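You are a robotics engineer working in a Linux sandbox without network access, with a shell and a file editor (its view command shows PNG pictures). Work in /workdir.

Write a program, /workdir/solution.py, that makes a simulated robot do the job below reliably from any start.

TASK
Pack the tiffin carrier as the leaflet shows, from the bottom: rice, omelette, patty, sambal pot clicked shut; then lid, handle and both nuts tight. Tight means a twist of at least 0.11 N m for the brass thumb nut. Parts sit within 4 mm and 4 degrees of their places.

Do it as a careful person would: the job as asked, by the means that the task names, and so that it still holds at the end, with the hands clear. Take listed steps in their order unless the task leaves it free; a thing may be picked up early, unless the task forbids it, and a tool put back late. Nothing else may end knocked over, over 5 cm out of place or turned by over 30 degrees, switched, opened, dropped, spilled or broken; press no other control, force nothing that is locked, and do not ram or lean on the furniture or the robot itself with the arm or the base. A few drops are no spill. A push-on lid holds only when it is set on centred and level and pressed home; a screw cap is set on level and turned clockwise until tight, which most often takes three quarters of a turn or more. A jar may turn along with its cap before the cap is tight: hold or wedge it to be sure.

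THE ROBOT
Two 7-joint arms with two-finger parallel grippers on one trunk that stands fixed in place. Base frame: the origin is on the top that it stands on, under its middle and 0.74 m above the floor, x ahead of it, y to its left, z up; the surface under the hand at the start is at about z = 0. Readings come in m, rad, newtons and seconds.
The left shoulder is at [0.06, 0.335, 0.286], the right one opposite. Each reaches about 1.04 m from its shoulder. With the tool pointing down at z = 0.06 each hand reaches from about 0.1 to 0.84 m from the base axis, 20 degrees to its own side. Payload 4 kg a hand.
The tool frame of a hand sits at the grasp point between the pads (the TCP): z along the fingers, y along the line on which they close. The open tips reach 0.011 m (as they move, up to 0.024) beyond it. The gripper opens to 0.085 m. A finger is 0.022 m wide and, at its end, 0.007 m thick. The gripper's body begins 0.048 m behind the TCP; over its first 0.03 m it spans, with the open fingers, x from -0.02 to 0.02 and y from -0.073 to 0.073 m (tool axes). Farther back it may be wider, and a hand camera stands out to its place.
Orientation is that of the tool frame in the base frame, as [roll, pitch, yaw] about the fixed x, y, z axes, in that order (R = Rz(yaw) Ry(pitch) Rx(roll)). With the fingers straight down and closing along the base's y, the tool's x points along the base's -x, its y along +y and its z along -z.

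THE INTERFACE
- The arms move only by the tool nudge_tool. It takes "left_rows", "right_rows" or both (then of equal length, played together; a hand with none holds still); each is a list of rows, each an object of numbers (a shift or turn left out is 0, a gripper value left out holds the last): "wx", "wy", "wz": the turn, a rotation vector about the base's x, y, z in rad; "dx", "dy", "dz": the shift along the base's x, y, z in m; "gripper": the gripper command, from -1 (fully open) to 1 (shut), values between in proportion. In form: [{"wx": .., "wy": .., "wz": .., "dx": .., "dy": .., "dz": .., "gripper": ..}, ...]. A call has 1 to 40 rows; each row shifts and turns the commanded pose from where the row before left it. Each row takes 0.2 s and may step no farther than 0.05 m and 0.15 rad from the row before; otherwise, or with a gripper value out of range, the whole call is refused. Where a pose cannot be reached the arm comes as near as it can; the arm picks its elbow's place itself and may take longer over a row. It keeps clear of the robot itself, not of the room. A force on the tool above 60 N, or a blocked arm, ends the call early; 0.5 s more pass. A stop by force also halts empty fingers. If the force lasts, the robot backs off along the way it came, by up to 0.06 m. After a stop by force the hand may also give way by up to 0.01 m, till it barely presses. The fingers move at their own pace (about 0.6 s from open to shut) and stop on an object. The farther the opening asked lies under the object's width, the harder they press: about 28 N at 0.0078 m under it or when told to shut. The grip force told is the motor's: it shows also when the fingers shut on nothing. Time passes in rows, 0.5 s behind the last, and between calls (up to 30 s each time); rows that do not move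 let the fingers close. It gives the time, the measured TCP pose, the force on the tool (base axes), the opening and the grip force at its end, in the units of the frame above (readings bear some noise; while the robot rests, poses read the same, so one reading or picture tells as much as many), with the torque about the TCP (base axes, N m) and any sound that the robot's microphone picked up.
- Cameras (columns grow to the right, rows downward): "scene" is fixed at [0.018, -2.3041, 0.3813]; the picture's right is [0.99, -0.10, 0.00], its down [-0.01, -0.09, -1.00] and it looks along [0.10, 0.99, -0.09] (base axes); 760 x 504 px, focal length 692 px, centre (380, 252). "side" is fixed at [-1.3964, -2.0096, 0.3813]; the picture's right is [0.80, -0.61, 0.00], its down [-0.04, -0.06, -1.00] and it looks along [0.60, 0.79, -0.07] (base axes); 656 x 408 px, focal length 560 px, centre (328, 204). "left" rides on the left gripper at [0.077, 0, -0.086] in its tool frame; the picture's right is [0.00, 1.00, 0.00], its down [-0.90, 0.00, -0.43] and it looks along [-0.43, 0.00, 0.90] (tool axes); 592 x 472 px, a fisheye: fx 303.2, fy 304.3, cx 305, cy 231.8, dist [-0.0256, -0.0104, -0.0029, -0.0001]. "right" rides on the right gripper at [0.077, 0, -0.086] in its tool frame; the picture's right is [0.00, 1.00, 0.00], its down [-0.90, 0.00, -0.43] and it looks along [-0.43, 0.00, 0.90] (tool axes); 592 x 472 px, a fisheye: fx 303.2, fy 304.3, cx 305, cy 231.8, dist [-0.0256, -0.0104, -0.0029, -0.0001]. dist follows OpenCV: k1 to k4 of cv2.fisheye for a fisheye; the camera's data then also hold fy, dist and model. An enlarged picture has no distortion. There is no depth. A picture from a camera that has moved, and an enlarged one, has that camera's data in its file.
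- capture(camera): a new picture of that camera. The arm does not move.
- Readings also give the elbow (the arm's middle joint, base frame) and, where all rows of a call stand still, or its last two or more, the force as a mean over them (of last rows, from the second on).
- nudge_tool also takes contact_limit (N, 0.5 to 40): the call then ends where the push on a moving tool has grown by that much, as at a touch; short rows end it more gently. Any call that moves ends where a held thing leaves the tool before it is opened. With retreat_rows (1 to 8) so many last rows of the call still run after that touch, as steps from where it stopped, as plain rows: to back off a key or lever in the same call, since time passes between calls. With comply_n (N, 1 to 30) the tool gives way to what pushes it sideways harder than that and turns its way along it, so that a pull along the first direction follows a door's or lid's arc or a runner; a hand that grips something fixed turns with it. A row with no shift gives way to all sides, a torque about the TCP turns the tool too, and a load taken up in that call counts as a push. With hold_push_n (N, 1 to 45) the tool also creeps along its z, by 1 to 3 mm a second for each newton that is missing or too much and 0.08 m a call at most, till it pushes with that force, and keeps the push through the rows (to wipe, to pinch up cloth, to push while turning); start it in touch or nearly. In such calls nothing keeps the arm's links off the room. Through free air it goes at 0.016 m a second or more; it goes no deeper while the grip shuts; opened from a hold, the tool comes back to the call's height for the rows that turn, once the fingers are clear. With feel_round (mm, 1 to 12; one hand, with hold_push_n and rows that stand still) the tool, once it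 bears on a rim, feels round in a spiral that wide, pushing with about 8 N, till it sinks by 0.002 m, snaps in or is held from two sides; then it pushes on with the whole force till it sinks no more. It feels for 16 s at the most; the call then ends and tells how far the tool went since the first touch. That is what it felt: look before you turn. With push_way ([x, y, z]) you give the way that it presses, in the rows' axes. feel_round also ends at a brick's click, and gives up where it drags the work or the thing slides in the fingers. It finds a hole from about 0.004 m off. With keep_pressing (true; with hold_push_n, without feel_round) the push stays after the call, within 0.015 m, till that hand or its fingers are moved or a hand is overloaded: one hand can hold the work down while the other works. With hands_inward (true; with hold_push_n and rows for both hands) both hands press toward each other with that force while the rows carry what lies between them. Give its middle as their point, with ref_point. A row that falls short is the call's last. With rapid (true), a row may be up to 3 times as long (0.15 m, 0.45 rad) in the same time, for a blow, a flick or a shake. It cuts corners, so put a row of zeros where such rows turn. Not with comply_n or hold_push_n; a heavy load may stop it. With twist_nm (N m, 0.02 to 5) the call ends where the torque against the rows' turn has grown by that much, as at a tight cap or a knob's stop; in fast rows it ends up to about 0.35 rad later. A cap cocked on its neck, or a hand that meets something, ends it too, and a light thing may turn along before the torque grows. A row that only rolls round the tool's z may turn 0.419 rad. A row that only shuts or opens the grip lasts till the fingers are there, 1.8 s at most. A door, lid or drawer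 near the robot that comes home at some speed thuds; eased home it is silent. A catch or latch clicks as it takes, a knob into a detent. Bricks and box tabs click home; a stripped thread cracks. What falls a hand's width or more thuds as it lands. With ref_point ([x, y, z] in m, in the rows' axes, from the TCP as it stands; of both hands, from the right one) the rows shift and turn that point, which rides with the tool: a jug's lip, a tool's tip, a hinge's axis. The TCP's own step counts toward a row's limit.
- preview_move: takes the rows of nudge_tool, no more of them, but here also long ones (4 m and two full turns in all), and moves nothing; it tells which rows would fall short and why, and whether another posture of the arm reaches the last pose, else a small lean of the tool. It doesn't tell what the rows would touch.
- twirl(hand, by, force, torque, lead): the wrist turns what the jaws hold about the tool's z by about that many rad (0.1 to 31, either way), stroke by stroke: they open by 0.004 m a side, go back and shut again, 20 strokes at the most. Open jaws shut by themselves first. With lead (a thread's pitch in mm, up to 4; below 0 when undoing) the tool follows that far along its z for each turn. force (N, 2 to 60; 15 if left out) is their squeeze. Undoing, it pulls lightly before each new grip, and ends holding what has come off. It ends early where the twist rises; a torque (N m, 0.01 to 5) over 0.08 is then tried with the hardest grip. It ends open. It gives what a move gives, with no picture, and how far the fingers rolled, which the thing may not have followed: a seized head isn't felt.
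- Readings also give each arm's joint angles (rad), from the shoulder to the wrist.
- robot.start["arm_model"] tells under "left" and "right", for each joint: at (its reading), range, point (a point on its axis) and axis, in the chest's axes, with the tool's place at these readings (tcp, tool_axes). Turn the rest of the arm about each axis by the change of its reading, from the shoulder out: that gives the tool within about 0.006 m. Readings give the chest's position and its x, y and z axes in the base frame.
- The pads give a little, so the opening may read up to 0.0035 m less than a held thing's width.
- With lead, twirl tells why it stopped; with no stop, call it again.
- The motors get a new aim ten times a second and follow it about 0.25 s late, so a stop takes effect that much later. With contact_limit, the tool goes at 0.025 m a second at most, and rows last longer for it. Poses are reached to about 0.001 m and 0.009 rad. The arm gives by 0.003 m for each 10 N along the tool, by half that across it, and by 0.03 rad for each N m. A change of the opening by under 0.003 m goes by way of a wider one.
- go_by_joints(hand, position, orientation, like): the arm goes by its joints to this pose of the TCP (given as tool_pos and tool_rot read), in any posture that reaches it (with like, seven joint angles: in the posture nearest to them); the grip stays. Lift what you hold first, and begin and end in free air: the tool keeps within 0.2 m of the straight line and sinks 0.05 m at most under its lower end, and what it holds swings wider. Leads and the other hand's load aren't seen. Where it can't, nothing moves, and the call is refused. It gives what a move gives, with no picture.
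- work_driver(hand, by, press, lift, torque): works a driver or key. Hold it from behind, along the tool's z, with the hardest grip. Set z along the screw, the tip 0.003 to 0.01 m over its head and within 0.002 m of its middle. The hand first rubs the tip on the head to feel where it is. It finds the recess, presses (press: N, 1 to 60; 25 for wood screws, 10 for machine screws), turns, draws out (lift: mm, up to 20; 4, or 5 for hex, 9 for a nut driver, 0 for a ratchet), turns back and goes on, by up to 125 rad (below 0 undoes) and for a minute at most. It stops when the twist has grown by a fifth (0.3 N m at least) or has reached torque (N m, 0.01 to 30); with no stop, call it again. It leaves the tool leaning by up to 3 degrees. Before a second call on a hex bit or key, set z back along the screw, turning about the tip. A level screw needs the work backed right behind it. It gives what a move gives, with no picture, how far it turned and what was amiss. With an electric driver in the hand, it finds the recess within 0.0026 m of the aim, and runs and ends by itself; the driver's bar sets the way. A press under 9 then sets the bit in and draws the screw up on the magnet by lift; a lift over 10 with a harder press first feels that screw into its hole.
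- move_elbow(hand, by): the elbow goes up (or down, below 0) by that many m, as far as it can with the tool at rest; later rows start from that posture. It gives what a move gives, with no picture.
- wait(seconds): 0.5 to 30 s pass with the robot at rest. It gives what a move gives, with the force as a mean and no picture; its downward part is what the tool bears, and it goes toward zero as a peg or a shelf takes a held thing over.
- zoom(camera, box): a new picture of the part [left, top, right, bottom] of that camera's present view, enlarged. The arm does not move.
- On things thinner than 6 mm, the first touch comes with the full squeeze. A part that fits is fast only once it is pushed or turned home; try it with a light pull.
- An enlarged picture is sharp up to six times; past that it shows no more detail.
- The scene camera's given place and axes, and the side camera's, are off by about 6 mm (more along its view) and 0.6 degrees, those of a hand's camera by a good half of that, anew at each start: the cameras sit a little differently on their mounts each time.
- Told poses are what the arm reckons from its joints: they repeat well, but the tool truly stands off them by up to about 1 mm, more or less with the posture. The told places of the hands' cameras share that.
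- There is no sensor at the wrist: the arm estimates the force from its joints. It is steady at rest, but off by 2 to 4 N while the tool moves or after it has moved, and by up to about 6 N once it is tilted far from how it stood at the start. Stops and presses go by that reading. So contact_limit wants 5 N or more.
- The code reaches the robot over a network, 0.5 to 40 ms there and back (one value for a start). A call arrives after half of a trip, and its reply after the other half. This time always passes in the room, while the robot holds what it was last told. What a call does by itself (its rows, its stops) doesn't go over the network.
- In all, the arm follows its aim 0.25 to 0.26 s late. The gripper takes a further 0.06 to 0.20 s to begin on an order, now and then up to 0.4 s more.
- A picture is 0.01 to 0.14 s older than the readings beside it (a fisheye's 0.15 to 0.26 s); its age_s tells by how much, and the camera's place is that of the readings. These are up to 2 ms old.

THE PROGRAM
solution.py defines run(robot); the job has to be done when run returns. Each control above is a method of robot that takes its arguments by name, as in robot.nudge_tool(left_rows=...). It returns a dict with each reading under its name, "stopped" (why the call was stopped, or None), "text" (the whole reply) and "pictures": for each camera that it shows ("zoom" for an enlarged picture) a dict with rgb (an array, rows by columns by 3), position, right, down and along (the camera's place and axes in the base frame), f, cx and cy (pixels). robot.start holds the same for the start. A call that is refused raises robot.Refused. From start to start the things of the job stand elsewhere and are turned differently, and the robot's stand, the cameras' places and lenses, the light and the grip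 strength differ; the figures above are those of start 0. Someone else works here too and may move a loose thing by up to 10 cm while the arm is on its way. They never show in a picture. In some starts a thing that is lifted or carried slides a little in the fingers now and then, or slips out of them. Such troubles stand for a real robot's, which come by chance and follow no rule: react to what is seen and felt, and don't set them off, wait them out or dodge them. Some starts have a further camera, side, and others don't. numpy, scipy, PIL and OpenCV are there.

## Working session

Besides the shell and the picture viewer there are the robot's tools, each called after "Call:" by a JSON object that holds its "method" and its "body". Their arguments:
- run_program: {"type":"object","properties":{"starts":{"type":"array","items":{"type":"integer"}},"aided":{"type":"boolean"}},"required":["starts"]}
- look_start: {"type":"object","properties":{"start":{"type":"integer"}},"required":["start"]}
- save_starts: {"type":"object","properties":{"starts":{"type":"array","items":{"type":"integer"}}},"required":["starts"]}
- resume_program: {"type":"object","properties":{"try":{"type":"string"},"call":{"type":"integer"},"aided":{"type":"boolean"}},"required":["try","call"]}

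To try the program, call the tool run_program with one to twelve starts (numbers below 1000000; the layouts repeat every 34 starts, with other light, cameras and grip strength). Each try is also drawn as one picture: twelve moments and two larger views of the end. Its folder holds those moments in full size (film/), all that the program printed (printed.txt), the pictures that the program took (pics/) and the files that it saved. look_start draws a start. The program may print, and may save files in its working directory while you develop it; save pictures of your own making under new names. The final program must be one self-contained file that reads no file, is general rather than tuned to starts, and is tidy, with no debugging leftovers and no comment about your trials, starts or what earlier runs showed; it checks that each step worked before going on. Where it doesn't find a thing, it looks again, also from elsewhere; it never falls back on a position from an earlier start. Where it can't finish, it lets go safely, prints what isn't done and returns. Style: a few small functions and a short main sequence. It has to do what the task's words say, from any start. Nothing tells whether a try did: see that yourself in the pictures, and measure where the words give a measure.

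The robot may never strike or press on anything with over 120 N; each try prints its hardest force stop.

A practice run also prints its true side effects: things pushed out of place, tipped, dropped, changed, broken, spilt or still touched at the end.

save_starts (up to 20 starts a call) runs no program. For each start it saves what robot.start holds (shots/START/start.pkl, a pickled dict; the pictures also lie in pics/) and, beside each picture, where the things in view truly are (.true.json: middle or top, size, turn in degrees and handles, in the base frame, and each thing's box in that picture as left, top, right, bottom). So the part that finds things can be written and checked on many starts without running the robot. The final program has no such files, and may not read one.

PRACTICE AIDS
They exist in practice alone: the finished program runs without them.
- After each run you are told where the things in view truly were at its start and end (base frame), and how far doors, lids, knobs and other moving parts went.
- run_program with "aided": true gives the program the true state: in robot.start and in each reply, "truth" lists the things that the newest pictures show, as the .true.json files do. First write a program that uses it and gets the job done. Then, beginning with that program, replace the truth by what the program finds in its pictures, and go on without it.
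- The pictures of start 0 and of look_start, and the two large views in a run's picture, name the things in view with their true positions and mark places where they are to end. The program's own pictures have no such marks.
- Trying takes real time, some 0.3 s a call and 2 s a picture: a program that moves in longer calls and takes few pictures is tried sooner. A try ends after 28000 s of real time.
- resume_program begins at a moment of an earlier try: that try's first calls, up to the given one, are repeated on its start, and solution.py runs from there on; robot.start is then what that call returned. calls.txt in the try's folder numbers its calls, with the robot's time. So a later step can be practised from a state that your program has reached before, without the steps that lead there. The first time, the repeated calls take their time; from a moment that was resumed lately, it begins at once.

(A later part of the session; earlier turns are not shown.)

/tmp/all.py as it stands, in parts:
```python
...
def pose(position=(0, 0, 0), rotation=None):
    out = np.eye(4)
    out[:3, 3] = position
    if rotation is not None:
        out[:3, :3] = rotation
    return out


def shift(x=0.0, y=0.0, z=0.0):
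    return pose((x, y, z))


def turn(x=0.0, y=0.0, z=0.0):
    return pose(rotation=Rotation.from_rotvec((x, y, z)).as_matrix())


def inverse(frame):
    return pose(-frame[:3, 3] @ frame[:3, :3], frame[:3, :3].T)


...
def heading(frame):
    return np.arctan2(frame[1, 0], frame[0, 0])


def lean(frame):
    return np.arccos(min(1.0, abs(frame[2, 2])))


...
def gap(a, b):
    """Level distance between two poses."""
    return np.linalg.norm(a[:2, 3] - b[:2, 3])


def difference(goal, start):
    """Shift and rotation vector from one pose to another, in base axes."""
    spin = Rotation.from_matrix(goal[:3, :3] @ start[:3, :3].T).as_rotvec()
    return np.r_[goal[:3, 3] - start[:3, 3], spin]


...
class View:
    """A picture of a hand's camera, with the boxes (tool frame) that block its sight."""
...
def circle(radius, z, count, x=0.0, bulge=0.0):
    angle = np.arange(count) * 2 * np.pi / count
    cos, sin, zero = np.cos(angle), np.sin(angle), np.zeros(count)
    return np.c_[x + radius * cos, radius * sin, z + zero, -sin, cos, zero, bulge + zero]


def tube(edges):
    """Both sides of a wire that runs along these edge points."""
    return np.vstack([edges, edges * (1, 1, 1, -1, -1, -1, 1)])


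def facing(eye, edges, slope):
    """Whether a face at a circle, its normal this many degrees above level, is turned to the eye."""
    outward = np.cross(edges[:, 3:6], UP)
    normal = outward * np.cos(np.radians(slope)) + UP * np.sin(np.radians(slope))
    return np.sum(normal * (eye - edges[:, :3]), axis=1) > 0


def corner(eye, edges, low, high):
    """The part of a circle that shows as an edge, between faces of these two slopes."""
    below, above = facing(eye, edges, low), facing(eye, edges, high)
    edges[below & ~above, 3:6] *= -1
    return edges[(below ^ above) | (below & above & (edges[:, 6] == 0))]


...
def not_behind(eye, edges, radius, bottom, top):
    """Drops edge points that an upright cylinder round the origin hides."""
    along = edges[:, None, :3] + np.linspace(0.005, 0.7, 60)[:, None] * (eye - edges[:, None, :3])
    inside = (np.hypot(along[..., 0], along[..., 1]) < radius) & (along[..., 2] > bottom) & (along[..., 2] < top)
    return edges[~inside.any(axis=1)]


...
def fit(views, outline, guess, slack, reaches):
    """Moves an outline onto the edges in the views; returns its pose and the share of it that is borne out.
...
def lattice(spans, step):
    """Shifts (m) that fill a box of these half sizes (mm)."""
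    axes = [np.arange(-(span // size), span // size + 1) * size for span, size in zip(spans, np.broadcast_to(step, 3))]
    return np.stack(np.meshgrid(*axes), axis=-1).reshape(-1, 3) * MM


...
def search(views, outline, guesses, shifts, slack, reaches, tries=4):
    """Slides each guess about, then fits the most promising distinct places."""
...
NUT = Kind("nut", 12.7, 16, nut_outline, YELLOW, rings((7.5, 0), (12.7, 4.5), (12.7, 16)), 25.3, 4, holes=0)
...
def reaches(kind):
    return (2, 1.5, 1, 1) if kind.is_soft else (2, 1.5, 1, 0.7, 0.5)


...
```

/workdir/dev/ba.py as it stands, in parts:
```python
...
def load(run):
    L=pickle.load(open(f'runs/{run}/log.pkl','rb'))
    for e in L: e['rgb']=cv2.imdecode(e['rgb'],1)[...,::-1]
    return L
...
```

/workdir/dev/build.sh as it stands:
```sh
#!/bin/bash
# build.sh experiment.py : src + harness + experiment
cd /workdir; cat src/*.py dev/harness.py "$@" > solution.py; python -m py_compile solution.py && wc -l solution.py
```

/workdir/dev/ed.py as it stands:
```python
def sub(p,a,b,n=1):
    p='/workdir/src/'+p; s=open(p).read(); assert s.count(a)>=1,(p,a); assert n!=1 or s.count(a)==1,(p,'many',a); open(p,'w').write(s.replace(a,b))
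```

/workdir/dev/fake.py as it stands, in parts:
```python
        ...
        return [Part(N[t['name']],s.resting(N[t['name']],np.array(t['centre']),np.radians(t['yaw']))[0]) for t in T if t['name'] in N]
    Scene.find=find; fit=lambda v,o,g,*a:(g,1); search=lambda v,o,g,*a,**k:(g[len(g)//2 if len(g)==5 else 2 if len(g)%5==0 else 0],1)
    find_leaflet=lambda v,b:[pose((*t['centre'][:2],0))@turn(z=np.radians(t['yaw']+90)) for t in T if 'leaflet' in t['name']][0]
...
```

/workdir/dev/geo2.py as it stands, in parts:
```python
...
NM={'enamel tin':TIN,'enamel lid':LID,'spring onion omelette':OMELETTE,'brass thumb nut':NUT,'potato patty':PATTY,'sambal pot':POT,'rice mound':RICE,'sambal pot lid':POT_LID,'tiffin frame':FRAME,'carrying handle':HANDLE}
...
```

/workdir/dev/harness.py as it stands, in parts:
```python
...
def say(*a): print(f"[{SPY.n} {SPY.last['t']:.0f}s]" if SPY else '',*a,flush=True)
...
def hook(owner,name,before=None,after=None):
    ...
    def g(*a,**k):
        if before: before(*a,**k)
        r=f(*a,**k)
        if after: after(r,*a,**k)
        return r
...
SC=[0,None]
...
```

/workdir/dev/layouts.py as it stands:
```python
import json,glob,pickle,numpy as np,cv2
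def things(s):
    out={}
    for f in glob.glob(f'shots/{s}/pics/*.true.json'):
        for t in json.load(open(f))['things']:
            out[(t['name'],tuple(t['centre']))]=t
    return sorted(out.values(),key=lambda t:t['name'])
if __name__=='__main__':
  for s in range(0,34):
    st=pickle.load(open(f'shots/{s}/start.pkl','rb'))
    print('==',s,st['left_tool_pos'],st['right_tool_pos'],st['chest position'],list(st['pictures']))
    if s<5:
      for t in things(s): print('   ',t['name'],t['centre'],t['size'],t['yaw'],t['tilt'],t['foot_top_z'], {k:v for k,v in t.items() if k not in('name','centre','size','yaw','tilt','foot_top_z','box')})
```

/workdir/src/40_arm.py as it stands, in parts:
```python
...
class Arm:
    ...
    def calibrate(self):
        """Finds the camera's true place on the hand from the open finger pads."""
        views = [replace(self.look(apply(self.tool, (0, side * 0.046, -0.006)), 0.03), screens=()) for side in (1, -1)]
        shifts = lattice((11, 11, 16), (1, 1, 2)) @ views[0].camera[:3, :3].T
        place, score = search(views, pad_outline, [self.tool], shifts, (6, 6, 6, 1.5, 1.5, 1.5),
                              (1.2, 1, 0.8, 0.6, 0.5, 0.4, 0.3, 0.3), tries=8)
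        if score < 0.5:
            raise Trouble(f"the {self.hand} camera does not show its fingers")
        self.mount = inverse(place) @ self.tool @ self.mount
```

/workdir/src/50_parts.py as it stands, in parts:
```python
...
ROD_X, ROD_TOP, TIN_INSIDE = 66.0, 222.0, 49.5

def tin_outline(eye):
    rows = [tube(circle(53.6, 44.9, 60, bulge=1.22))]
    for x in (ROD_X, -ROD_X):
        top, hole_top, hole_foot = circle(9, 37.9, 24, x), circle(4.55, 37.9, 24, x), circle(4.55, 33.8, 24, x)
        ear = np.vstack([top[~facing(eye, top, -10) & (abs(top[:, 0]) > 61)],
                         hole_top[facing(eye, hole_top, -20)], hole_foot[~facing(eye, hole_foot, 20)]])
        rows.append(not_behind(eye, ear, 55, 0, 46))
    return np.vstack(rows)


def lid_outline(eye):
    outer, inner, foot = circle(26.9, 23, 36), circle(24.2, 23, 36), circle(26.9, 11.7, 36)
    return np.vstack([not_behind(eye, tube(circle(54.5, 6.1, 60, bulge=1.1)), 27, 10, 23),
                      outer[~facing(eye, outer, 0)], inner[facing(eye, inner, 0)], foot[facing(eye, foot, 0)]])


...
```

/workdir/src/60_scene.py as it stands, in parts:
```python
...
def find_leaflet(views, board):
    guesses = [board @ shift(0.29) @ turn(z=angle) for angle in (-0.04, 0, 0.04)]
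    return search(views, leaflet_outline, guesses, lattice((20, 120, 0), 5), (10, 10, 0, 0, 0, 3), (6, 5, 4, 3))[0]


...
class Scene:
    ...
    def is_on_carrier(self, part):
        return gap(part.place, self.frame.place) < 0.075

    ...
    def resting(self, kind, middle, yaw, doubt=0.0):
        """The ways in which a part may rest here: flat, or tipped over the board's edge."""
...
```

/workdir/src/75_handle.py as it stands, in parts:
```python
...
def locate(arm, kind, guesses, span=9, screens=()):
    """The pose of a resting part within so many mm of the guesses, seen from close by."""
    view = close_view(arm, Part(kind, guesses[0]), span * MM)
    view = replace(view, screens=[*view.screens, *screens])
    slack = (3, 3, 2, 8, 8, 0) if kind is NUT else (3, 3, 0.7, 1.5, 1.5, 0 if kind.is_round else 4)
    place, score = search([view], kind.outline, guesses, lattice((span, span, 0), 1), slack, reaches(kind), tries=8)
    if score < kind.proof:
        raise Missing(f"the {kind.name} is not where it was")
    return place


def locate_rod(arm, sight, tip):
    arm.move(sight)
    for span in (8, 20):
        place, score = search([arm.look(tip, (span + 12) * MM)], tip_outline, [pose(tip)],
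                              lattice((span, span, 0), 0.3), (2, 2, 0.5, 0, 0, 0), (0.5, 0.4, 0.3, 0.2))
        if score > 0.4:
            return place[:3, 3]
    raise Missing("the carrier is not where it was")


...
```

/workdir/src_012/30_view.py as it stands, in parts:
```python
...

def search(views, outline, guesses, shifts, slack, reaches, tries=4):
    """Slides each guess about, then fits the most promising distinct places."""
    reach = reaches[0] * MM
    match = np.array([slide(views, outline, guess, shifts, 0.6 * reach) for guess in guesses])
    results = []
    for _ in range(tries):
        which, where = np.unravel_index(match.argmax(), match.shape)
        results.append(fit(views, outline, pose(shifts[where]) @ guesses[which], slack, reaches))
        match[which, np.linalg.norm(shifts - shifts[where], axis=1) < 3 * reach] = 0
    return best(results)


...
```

```bash
cd /workdir; python - <<'E'
exec(open('dev/ed.py').read())
s=open('src/50_parts.py').read()
a=s.index('def tin_outline'); b=s.index('def lid_outline')
s=s[:a]+'''def tin_outline(eye):
    rows = [tube(circle(53.6, 44.9, 60, bulge=1.22)), corner(eye, circle(51.3, 5.4, 72, bulge=2.8), -90, 0)]
    for x in (ROD_X, -ROD_X):
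        top, foot = circle(8.9, 37.7, 32, x), circle(8.9, 32.9, 32, x)
        hole_top, hole_foot = circle(4.5, 37.7, 32, x), circle(4.5, 34.1, 32, x)
        ring = np.vstack([top[~facing(eye, top, -10)], foot[facing(eye, foot, -10)]])
        ear = [ring[abs(ring[:, 0]) > 61], hole_top[facing(eye, hole_top, -20)], hole_foot[~facing(eye, hole_foot, 20)]]
        rows.append(not_behind(eye, np.vstack(ear), 55, 0, 46))
    return np.vstack(rows)


'''+s[b:]
open('src/50_parts.py','w').write(s)
E
cat > dev/t_hold.py <<'E'
exec(open('dev/geo2.py').read())
import time
cv2.setNumThreads(1)
KS={k.name:k for k in NM.values()}
B=[b for f in ('/tmp/bench.pkl','/tmp/bench2.pkl') for b in pickle.load(open(f,'rb')) if b[2]=='hold' and b[3] in sys.argv[1:] and b[-1]['tilt']<=2]
def go(v,K,hold,P,Y,tries,margin):
    tool=v.tool; slack=(2,.5,2,1,2,0 if K.is_round else 2)
    guesses=[tool@turn(y=a)@inverse(hold)@turn(z=b) for a in P for b in ((0,) if K.is_round else Y)]
    R=[fit([v],K.outline,guesses[0],slack,(3,*reaches(K))),search([v],K.outline,guesses,lattice((6,0,8),1)@tool[:3,:3].T,slack,reaches(K),tries=tries)]
    return R[int(R[1][1]>R[0][1]+margin)]
for kn in sys.argv[1:]:
 K=KS[kn]
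 for name,a in dict(old=((0,.1,-.1),(0,),4,.05),more=((0,.05,-.05,.1,-.1),(0,.04,-.04),8,.02),more5=((0,.05,-.05,.1,-.1),(0,.04,-.04),8,.05)).items():
  for big in (0,1):
    rng=np.random.default_rng(0); E=[];S=[];bad=[]
    for run,n,w,k,p,cam,tool,scr,g,t in B*2:
        if k!=kn: continue
        v=View(p,cam,tool,scr); f=1+1.5*big
        P=pose(np.array(t['centre'])-[0,0,t['size'][2]/2])@turn(z=heading(g) if K.is_round else np.radians(t['yaw'])+np.pi*round((heading(g)-np.radians(t['yaw']))/np.pi))
        hold=inverse(P)@tool; hold=hold@turn(y=rng.normal(0,.02*f))@shift(rng.normal(0,.001*f),0,rng.normal(0,.0012*f))
        Q,s=go(v,K,hold,*a); e=np.r_[gap(Q,P)*1e3,abs(Q[2,3]-P[2,3])*1e3,abs(np.degrees(lean(Q))-t['tilt']),0 if K.is_round else abs(np.degrees(difference(Q,P)[5]))]; E.append(e); S.append(s)
        if e[0]>2.2 or e[1]>3 or e[2]>2.5 or e[3]>1.5: bad.append((run[4:],n))
    E=np.array(E); print('%-10s %-7s'%(kn,name+str(big)),'med',np.median(E,0),'max',E.max(0),len(bad),'/',len(E),'score',np.percentile(S,[0,50]),bad[:4],flush=True)
E
export OMP_NUM_THREADS=1 OPENBLAS_NUM_THREADS=1; (python dev/t_hold.py handle lid > /tmp/h.txt &  python dev/t_hold.py nut "sambal pot" "pot lid" > /tmp/t.txt; wait); cat /tmp/h.txt /tmp/t.txt
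```

```text
handle     old0    med [0.53 0.95 0.5  0.21] max [1.19 3.5  3.1  0.93] 5 / 80 score [0.52 0.64] [('start17', 623), ('start3', 552), ('start33', 540), ('start3', 543)]
handle     old1    med [0.5  1.57 0.65 0.21] max [1.96 5.4  3.43 0.9 ] 14 / 80 score [0.48 0.62] [('start13', 626), ('start26', 564), ('start3', 534), ('start3', 552)]
handle     more0   med [0.48 1.04 0.51 0.21] max [1.19 4.08 3.1  0.79] 2 / 80 score [0.52 0.65] [('start9', 696), ('start3', 543)]
handle     more1   med [0.5  1.23 0.59 0.21] max [1.96 3.81 4.02 0.75] 6 / 80 score [0.53 0.64] [('start33', 536), ('start9', 687), ('start9', 696), ('start3', 543)]
handle     more50  med [0.48 0.9  0.48 0.21] max [1.19 2.74 3.1  0.79] 2 / 80 score [0.52 0.64] [('start33', 540), ('start3', 543)]
handle     more51  med [0.5  1.23 0.54 0.21] max [1.96 5.4  4.02 0.9 ] 7 / 80 score [0.48 0.64] [('start3', 552), ('start33', 536), ('start5', 769), ('start9', 687)]
lid        old0    med [0.56 0.77 0.36 0.  ] max [1.15 1.33 1.64 0.  ] 0 / 54 score [0.63 0.78] []
lid        old1    med [0.58 0.84 0.43 0.  ] max [1.11 2.59 3.61 0.  ] 1 / 54 score [0.54 0.77] [('start3', 506)]
lid        more0   med [0.56 0.75 0.35 0.  ] max [1.15 1.26 0.9  0.  ] 0 / 54 score [0.64 0.78] []
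lid        more1   med [0.57 0.74 0.33 0.  ] max [1.13 1.32 0.9  0.  ] 0 / 54 score [0.64 0.78] []
lid        more50  med [0.56 0.75 0.35 0.  ] max [1.15 1.26 0.9  0.  ] 0 / 54 score [0.64 0.78] []
lid        more51  med [0.57 0.74 0.33 0.  ] max [1.13 1.32 0.9  0.  ] 0 / 54 score [0.64 0.78] []
nut        old0    med [0.61 0.6  0.46 0.  ] max [1.75 2.44 2.5  0.  ] 0 / 108 score [0.55 0.74] []
nut        old1    med [0.83 0.83 0.54 0.  ] max [3.06 3.3  2.8  0.  ] 7 / 108 score [0.52 0.72] [('start33', 679), ('start33', 685), ('start5', 869), ('start5', 949)]
nut        more0   med [0.6  0.81 0.46 0.  ] max [2.21 2.59 2.24 0.  ] 1 / 108 score [0.62 0.76] [('start4', 948)]
nut        more1   med [0.83 1.01 0.45 0.  ] max [2.15 2.7  3.73 0.  ] 3 / 108 score [0.52 0.75] [('start4', 858), ('start4', 868), ('start5', 960)]
nut        more50  med [0.6  0.75 0.46 0.  ] max [1.98 2.44 2.24 0.  ] 0 / 108 score [0.6  0.75] []
nut        more51  med [0.83 0.95 0.52 0.  ] max [2.15 2.7  3.73 0.  ] 3 / 108 score [0.52 0.75] [('start4', 858), ('start4', 868), ('start5', 960)]
sambal pot old0    med [0.53 0.38 0.38 0.  ] max [1.4  1.29 0.95 0.  ] 0 / 60 score [0.59 0.88] []
sambal pot old1    med [0.61 0.41 0.43 0.  ] max [1.82 4.77 3.17 0.  ] 3 / 60 score [0.55 0.88] [('start33', 390), ('start33', 396), ('start33', 390)]
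sambal pot more0   med [0.53 0.38 0.4  0.  ] max [1.4  1.29 0.95 0.  ] 0 / 60 score [0.59 0.88] []
sambal pot more1   med [0.55 0.43 0.39 0.  ] max [1.73 1.04 2.75 0.  ] 1 / 60 score [0.57 0.88] [('start33', 390)]
sambal pot more50  med [0.53 0.38 0.38 0.  ] max [1.4  1.29 0.95 0.  ] 0 / 60 score [0.59 0.88] []
sambal pot more51  med [0.56 0.43 0.38 0.  ] max [1.73 1.04 2.75 0.  ] 1 / 60 score [0.57 0.88] [('start33', 390)]
pot lid    old0    med [0.57 0.34 0.53 0.  ] max [1.88 1.94 1.64 0.  ] 0 / 54 score [0.64 0.89] []
pot lid    old1    med [0.6  0.53 0.79 0.  ] max [6.82 6.44 2.7  0.  ] 3 / 54 score [0.55 0.84] [('start31', 727), ('start13', 530), ('start33', 439)]
pot lid    more0   med [0.57 0.34 0.62 0.  ] max [1.88 1.24 1.73 0.  ] 0 / 54 score [0.64 0.89] []
pot lid    more1   med [0.55 0.4  0.71 0.  ] max [2.44 2.49 2.7  0.  ] 2 / 54 score [0.66 0.86] [('start31', 727), ('start13', 530)]
pot lid    more50  med [0.57 0.34 0.52 0.  ] max [1.88 1.24 1.73 0.  ] 0 / 54 score [0.64 0.89] []
pot lid    more51  med [0.57 0.43 0.71 0.  ] max [2.44 2.49 2.7  0.  ] 2 / 54 score [0.66 0.85] [('start31', 727), ('start13', 530)]
```

```bash
cd /workdir; grep -n "guesses = \[arm.tool" -A6 src/75_handle.py; grep -n "def postures" -A12 src/60_scene.py; grep -n "def tin_outline" -A3 src/50_parts.py
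```

```text
49:    guesses = [arm.tool @ turn(y=angle) @ inverse(hold) for angle in ((0,) if kind.is_soft else (0, 0.1, -0.1))]
50-    slack = (2, 0.5, 2, 0, 0, 0) if kind.is_soft else (2, 0.5, 2, 1, 2, 0 if kind.is_round else 2)
51-    results = [fit([view], kind.outline, place, slack, (3, *reaches(kind))),
52-               search([view], kind.outline, guesses, lattice((6, 0, 8), 1) @ arm.tool[:3, :3].T, slack, reaches(kind))]
53-    place, score = results[int(results[1][1] > results[0][1] + 0.05)]
54-    if score < 0.3:
55-        raise Trouble(f"the {kind.name} does not show between the fingers")
159:    def postures(self, part):
160-        """The ways in which a part may lie near the place where it was seen."""
161-        kind, places = part.kind, [part.place]
162-        if not self.is_on_carrier(part):
163-            places += self.resting(kind, part.middle, heading(part.place), 0.003)
164-        if kind is NUT and len(places) > 1:
165-            places += [self.lying(kind, part.middle, 0, tilt, turn(z=angle)[:3, 0])
166-                       for tilt in (0.4, 0.85, np.pi / 2) for angle in np.arange(18) * np.pi / 9]
167-        return [place @ turn(z=angle) for place in places for angle in np.arange(-2, 3) * 0.035
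168-                if angle == 0 or not kind.is_round]
169-
170-    def rod_tips(self):
171-        """The rod that the next seat lies on, or else both."""
8:def tin_outline(eye):
9-    rows = [tube(circle(53.6, 44.9, 60, bulge=1.22)), corner(eye, circle(51.3, 5.4, 72, bulge=2.8), -90, 0)]
10-    for x in (ROD_X, -ROD_X):
11-        top, foot = circle(8.9, 37.7, 32, x), circle(8.9, 32.9, 32, x)
```

```bash
cd /workdir; python - <<'E'
exec(open('dev/ed.py').read())
s=open('src/75_handle.py').read()
a=s.index('    guesses = [arm.tool @ turn(y=angle)'); b=s.index('    if score < 0.3:')
s=s[:a]+'''    guesses = [arm.tool @ turn(y=pitch) @ inverse(hold) @ turn(z=yaw)
               for pitch in ((0,) if kind.is_soft else (0, 0.05, -0.05, 0.1, -0.1))
               for yaw in ((0,) if kind.is_round else (0, 0.04, -0.04))]
    slack = (2, 0.5, 2, 0, 0, 0) if kind.is_soft else (2, 0.5, 2, 1, 2, 0 if kind.is_round else 2)
    near = fit([view], kind.outline, place, slack, (3, *reaches(kind)))
    far = search([view], kind.outline, guesses, lattice((6, 0, 8), 1) @ arm.tool[:3, :3].T, slack, reaches(kind))
    place, score = far if far[1] > near[1] + 0.03 else near
'''+s[b:]
s=s.replace("slack, reaches(kind), tries=8)","slack, reaches(kind))").replace("(0.5, 0.4, 0.3, 0.2))","(0.5, 0.4, 0.3, 0.2), tries=4)")
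open('src/75_handle.py','w').write(s)
sub('30_view.py','reaches, tries=4):','reaches, tries=8):')
sub('40_arm.py','0.3, 0.3), tries=8)','0.3, 0.3))')
sub('60_scene.py','(10, 10, 0, 0, 0, 3), (6, 5, 4, 3))[0]','(10, 10, 0, 0, 0, 3), (6, 5, 4, 3), 4)[0]')
sub('60_scene.py','''        kind, places = part.kind, [part.place]
        if not self.is_on_carrier(part):
            places += self.resting(kind, part.middle, heading(part.place), 0.003)
        if kind is NUT and len(places) > 1:
''','''        kind, places, is_loose = part.kind, [], not self.is_on_carrier(part)
        for place in self.resting(kind, part.middle, heading(part.place), 0.003) * is_loose + [part.place]:
            if all(abs(lean(place) - lean(other)) > 0.02 for other in places):
                places.append(place)
        if kind is NUT and is_loose:
''')
# harness: log failed close looks too
s=open('dev/harness.py').read()
s=s.replace("""        r=f(*a,**k)
        if after""","""        try: r=f(*a,**k)
        except Missing:
            if name in('locate','locate_rod'): say('  MISSING',name,'%.2f'%SC[0],SC[1][:3,3]*1e3)
            raise
        if after""")
open('dev/harness.py','w').write(s)
E
export OMP_NUM_THREADS=1 OPENBLAS_NUM_THREADS=1; (python dev/fake.py 0 7 10 > /tmp/h.txt 2>&1 &  python dev/t_plan.py 0 3 7 10 13 21 28 > /tmp/t.txt 2>&1; wait); cat /tmp/h.txt /tmp/t.txt; cat dev/t_find.py
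```

```text
Trouble: the nut could not be taken up
The carrier is packed and both nuts are tight.
0 477 21
Trouble: the nut could not be taken up
Trouble: the nut could not be taken up
Trouble: the nut could not be taken up
Trouble: the nut could not be taken up
Trouble: the nut could not be taken up
Trouble: the nut could not be taken up
Trouble: the nut could not be taken up
Trouble: the nut could not be taken up
Not done: nut, nut
7 824 121
Trouble: the nut could not be taken up
Trouble: the nut could not be taken up
Trouble: the nut could not be taken up
Trouble: the nut could not be taken up
Trouble: the nut could not be taken up
Trouble: the nut could not be taken up
Trouble: the nut could not be taken up
Trouble: the nut could not be taken up
Not done: nut, nut
10 805 122
0 13s tin:L46(23)>L47/16 ric:L20(0)>R32/6 tin:L43/16 ome:L50/6 tin:R43/16 pat:R35/5 tin:L85/16 sam:R42/5 pot:R35/6 lid:L99/17 han:L27/4 nut:L29(12)>L33/13 nut:L33/13
3 11s tin:R15/16 ric:R42/6 tin:L19/16 ome:L61/6 tin:L65/16 pat:R22/5 tin:R16/16 sam:R56/5 pot:R30(34)>R35/6 lid:L99/17 han:L11/4 nut:R32(34)>R33/13 nut:R33/13
7 11s tin:R28/16 ric:L20/6 tin:L15/16 ome:L44(9)>L39/6 tin:L18/16 pat:R36(34)>L18/5 tin:R12/16 sam:R56/5 pot:R35/6 lid:L99/17 han:R27/4 nut:R33/13 nut:R28/13
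10 13s tin:L21/16 ric:L32(34)>L38/6 tin:L38/16 ome:L41(23)>L61/6 tin:R18/16 pat:R39(23)>R39/5 tin:R26/16 sam:L38/5 pot:R28/6 lid:L99/15 han:R25/4 nut:R33(11)>R33/12 nut:R33/12
13 13s tin:R37/16 ric:L49/6 tin:L64/16 ome:L42(11)>L51/6 tin:L98/16 pat:R39(23)>R58/5 tin:R29/16 sam:R56/5 pot:R35(11)>R35/6 lid:L17/17 han:L27/4 nut:R32(34)>R33/13 nut:R16/12
21 9s tin:R50/16 ric:L17(23)>L39/6 tin:L71/16 ome:L41(23)>L55/6 tin:L71/16 pat:R17/5 tin:R37/16 sam:R55(23)>R56/5 pot:R24/6 lid:L99/17 han:L27/4 nut:R33/12 nut:R15/12
28 13s tin:L24/16 ric:L57/6 tin:L25/16 ome:L17/6 tin:R18/16 pat:R28(34)>R34/5 tin:R40/16 sam:R56/5 pot:R34(23)>R35/6 lid:L99(23)>L99/15 han:R19/4 nut:R33(11)>R33/13 nut:R33/13
exec(open('dev/geo2.py').read())
import time,collections
NAMES={'enamel tin':TIN,'enamel lid':LID,'spring onion omelette':OMELETTE,'brass thumb nut':NUT,'potato patty':PATTY,'sambal pot':POT,'rice mound':RICE,'sambal pot lid':POT_LID,'tiffin frame':FRAME,'carrying handle':HANDLE}
KINDS=[TIN]*4+[LID,HANDLE,OMELETTE,PATTY,POT,NUT,NUT,FRAME,RICE,POT_LID]
S=collections.defaultdict(list); O=collections.defaultdict(list)
old=linear_sum_assignment
def linear_sum_assignment(m,maximize):
    r,c=old(m,maximize=True)
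    for i,j in zip(r,c):
        S[KINDS[i].name].append(m[i,j]); O[KINDS[i].name].append(m[i,j]-max(m[i,k] for k in range(m.shape[1]) if k not in [c[a] for a in range(len(r)) if KINDS[r[a]] is KINDS[i]]))
    return r,c
E=collections.defaultdict(list)
for s in SURV:
    V=loadviews(f'008_start{s}'); T,B0=truth_of(s); t0=time.time()
    B=find_board([v for v in V if v.tag=='start']); V=[v for v in V if v.tag=='survey']
    sc=Scene(fit(V,board_outline,B,(10,10,0,0,0,2),(6,4,3,2))[0]); sc.leaflet=find_leaflet(V,sc.board)
    P=sc.find(KINDS,V); bad=[]
    for p in P:
        t=min([t for t in T if NAMES.get(t['name']) is p.kind],key=lambda t:np.linalg.norm(p.middle-t['centre'])); d=(p.middle-t['centre'])*1e3
        dy=0 if p.kind.is_round else (np.degrees(heading(p.place))-t['yaw']+90)%180-90
        e=np.r_[np.hypot(*d[:2]),d[2],dy,np.degrees(lean(p.place))-t['tilt']]; E[p.kind.name].append(abs(e))
        if (abs(e)>(5,3,4,5)).any(): bad.append((p.kind.name,e.round(1).tolist(),t['tilt']))
    print(s,len(P),round(time.time()-t0,1),bad)
for k in S: print(k,'merit',np.min(S[k]).round(2),np.median(S[k]).round(2),'margin',np.sort(O[k])[:3],'err',np.median(E[k],0),np.max(E[k],0))
```

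```bash
cd /workdir; sed -i 's/g\[len(g)\/\/2 if len(g)==5 else 2 if len(g)%5==0 else 0\]/g[2 if len(g) in (5,10,15,20) else 0]/' dev/fake.py; export OMP_NUM_THREADS=1 OPENBLAS_NUM_THREADS=1; (python dev/fake.py 0 7 10 > /tmp/h.txt 2>&1 &  python dev/t_find.py > /tmp/t.txt 2>&1; wait); cat /tmp/h.txt /tmp/t.txt
```

```text
The carrier is packed and both nuts are tight.
0 415 12
The carrier is packed and both nuts are tight.
7 437 12
The carrier is packed and both nuts are tight.
10 442 12
0 14 13.7 [('nut', [1.5, 1.3, 0.0, -10.8], 50)]
2 14 14.1 []
9 14 12.5 [('nut', [9.4, -4.1, 0.0, -90.0], 90)]
11 14 11.6 []
15 14 12.8 []
17 14 15.1 []
18 14 13.4 []
21 14 10.4 [('nut', [1.3, 1.5, 0.0, 17.4], 11)]
26 14 13.6 []
30 14 13.4 [('nut', [5.2, -3.7, 0.0, -89.9], 90)]
33 14 12.7 [('nut', [4.5, 0.4, 0.0, -46.0], 46)]
tin merit 0.81 1.25 margin [-0.08  0.07  0.23] err [0.96 0.2  0.24 0.24] [2.34 1.37 1.33 1.69]
lid merit 0.83 1.14 margin [-0.19  0.08  0.09] err [1.18 0.52 0.   0.27] [2.43 0.76 0.   1.28]
handle merit 1.15 1.25 margin [1.15 1.19 1.2 ] err [0.74 0.51 0.38 0.08] [2.09 0.61 1.38 0.3 ]
omelette merit 1.27 1.4 margin [1.27 1.3  1.36] err [0.84 0.6  0.   0.04] [1.76 0.94 0.   4.22]
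patty merit 1.19 1.32 margin [1.19 1.27 1.29] err [1.05 0.66 0.   0.05] [2.38 0.9  0.   3.05]
sambal pot merit 1.05 1.15 margin [1.05 1.12 1.13] err [0.54 0.22 0.   0.09] [1.66 0.33 0.   2.3 ]
nut merit 0.98 1.27 margin [0.98 0.99 1.04] err [1.21 0.11 0.   0.04] [ 9.45  4.1   0.   89.98]
frame merit 1.15 1.23 margin [1.15 1.16 1.2 ] err [0.92 0.1  0.32 0.23] [1.53 0.24 1.12 0.53]
rice merit 1.09 1.36 margin [0.12 0.22 0.28] err [0.77 0.59 0.   0.02] [2.33 1.03 0.   2.61]
pot lid merit 1.23 1.36 margin [0.22 0.25 0.29] err [0.78 0.44 0.   0.07] [2.25 0.79 0.   4.23]
```

```bash
cd /workdir; dev/build.sh; cp -r src src_013
```

```text
1570 solution.py
```

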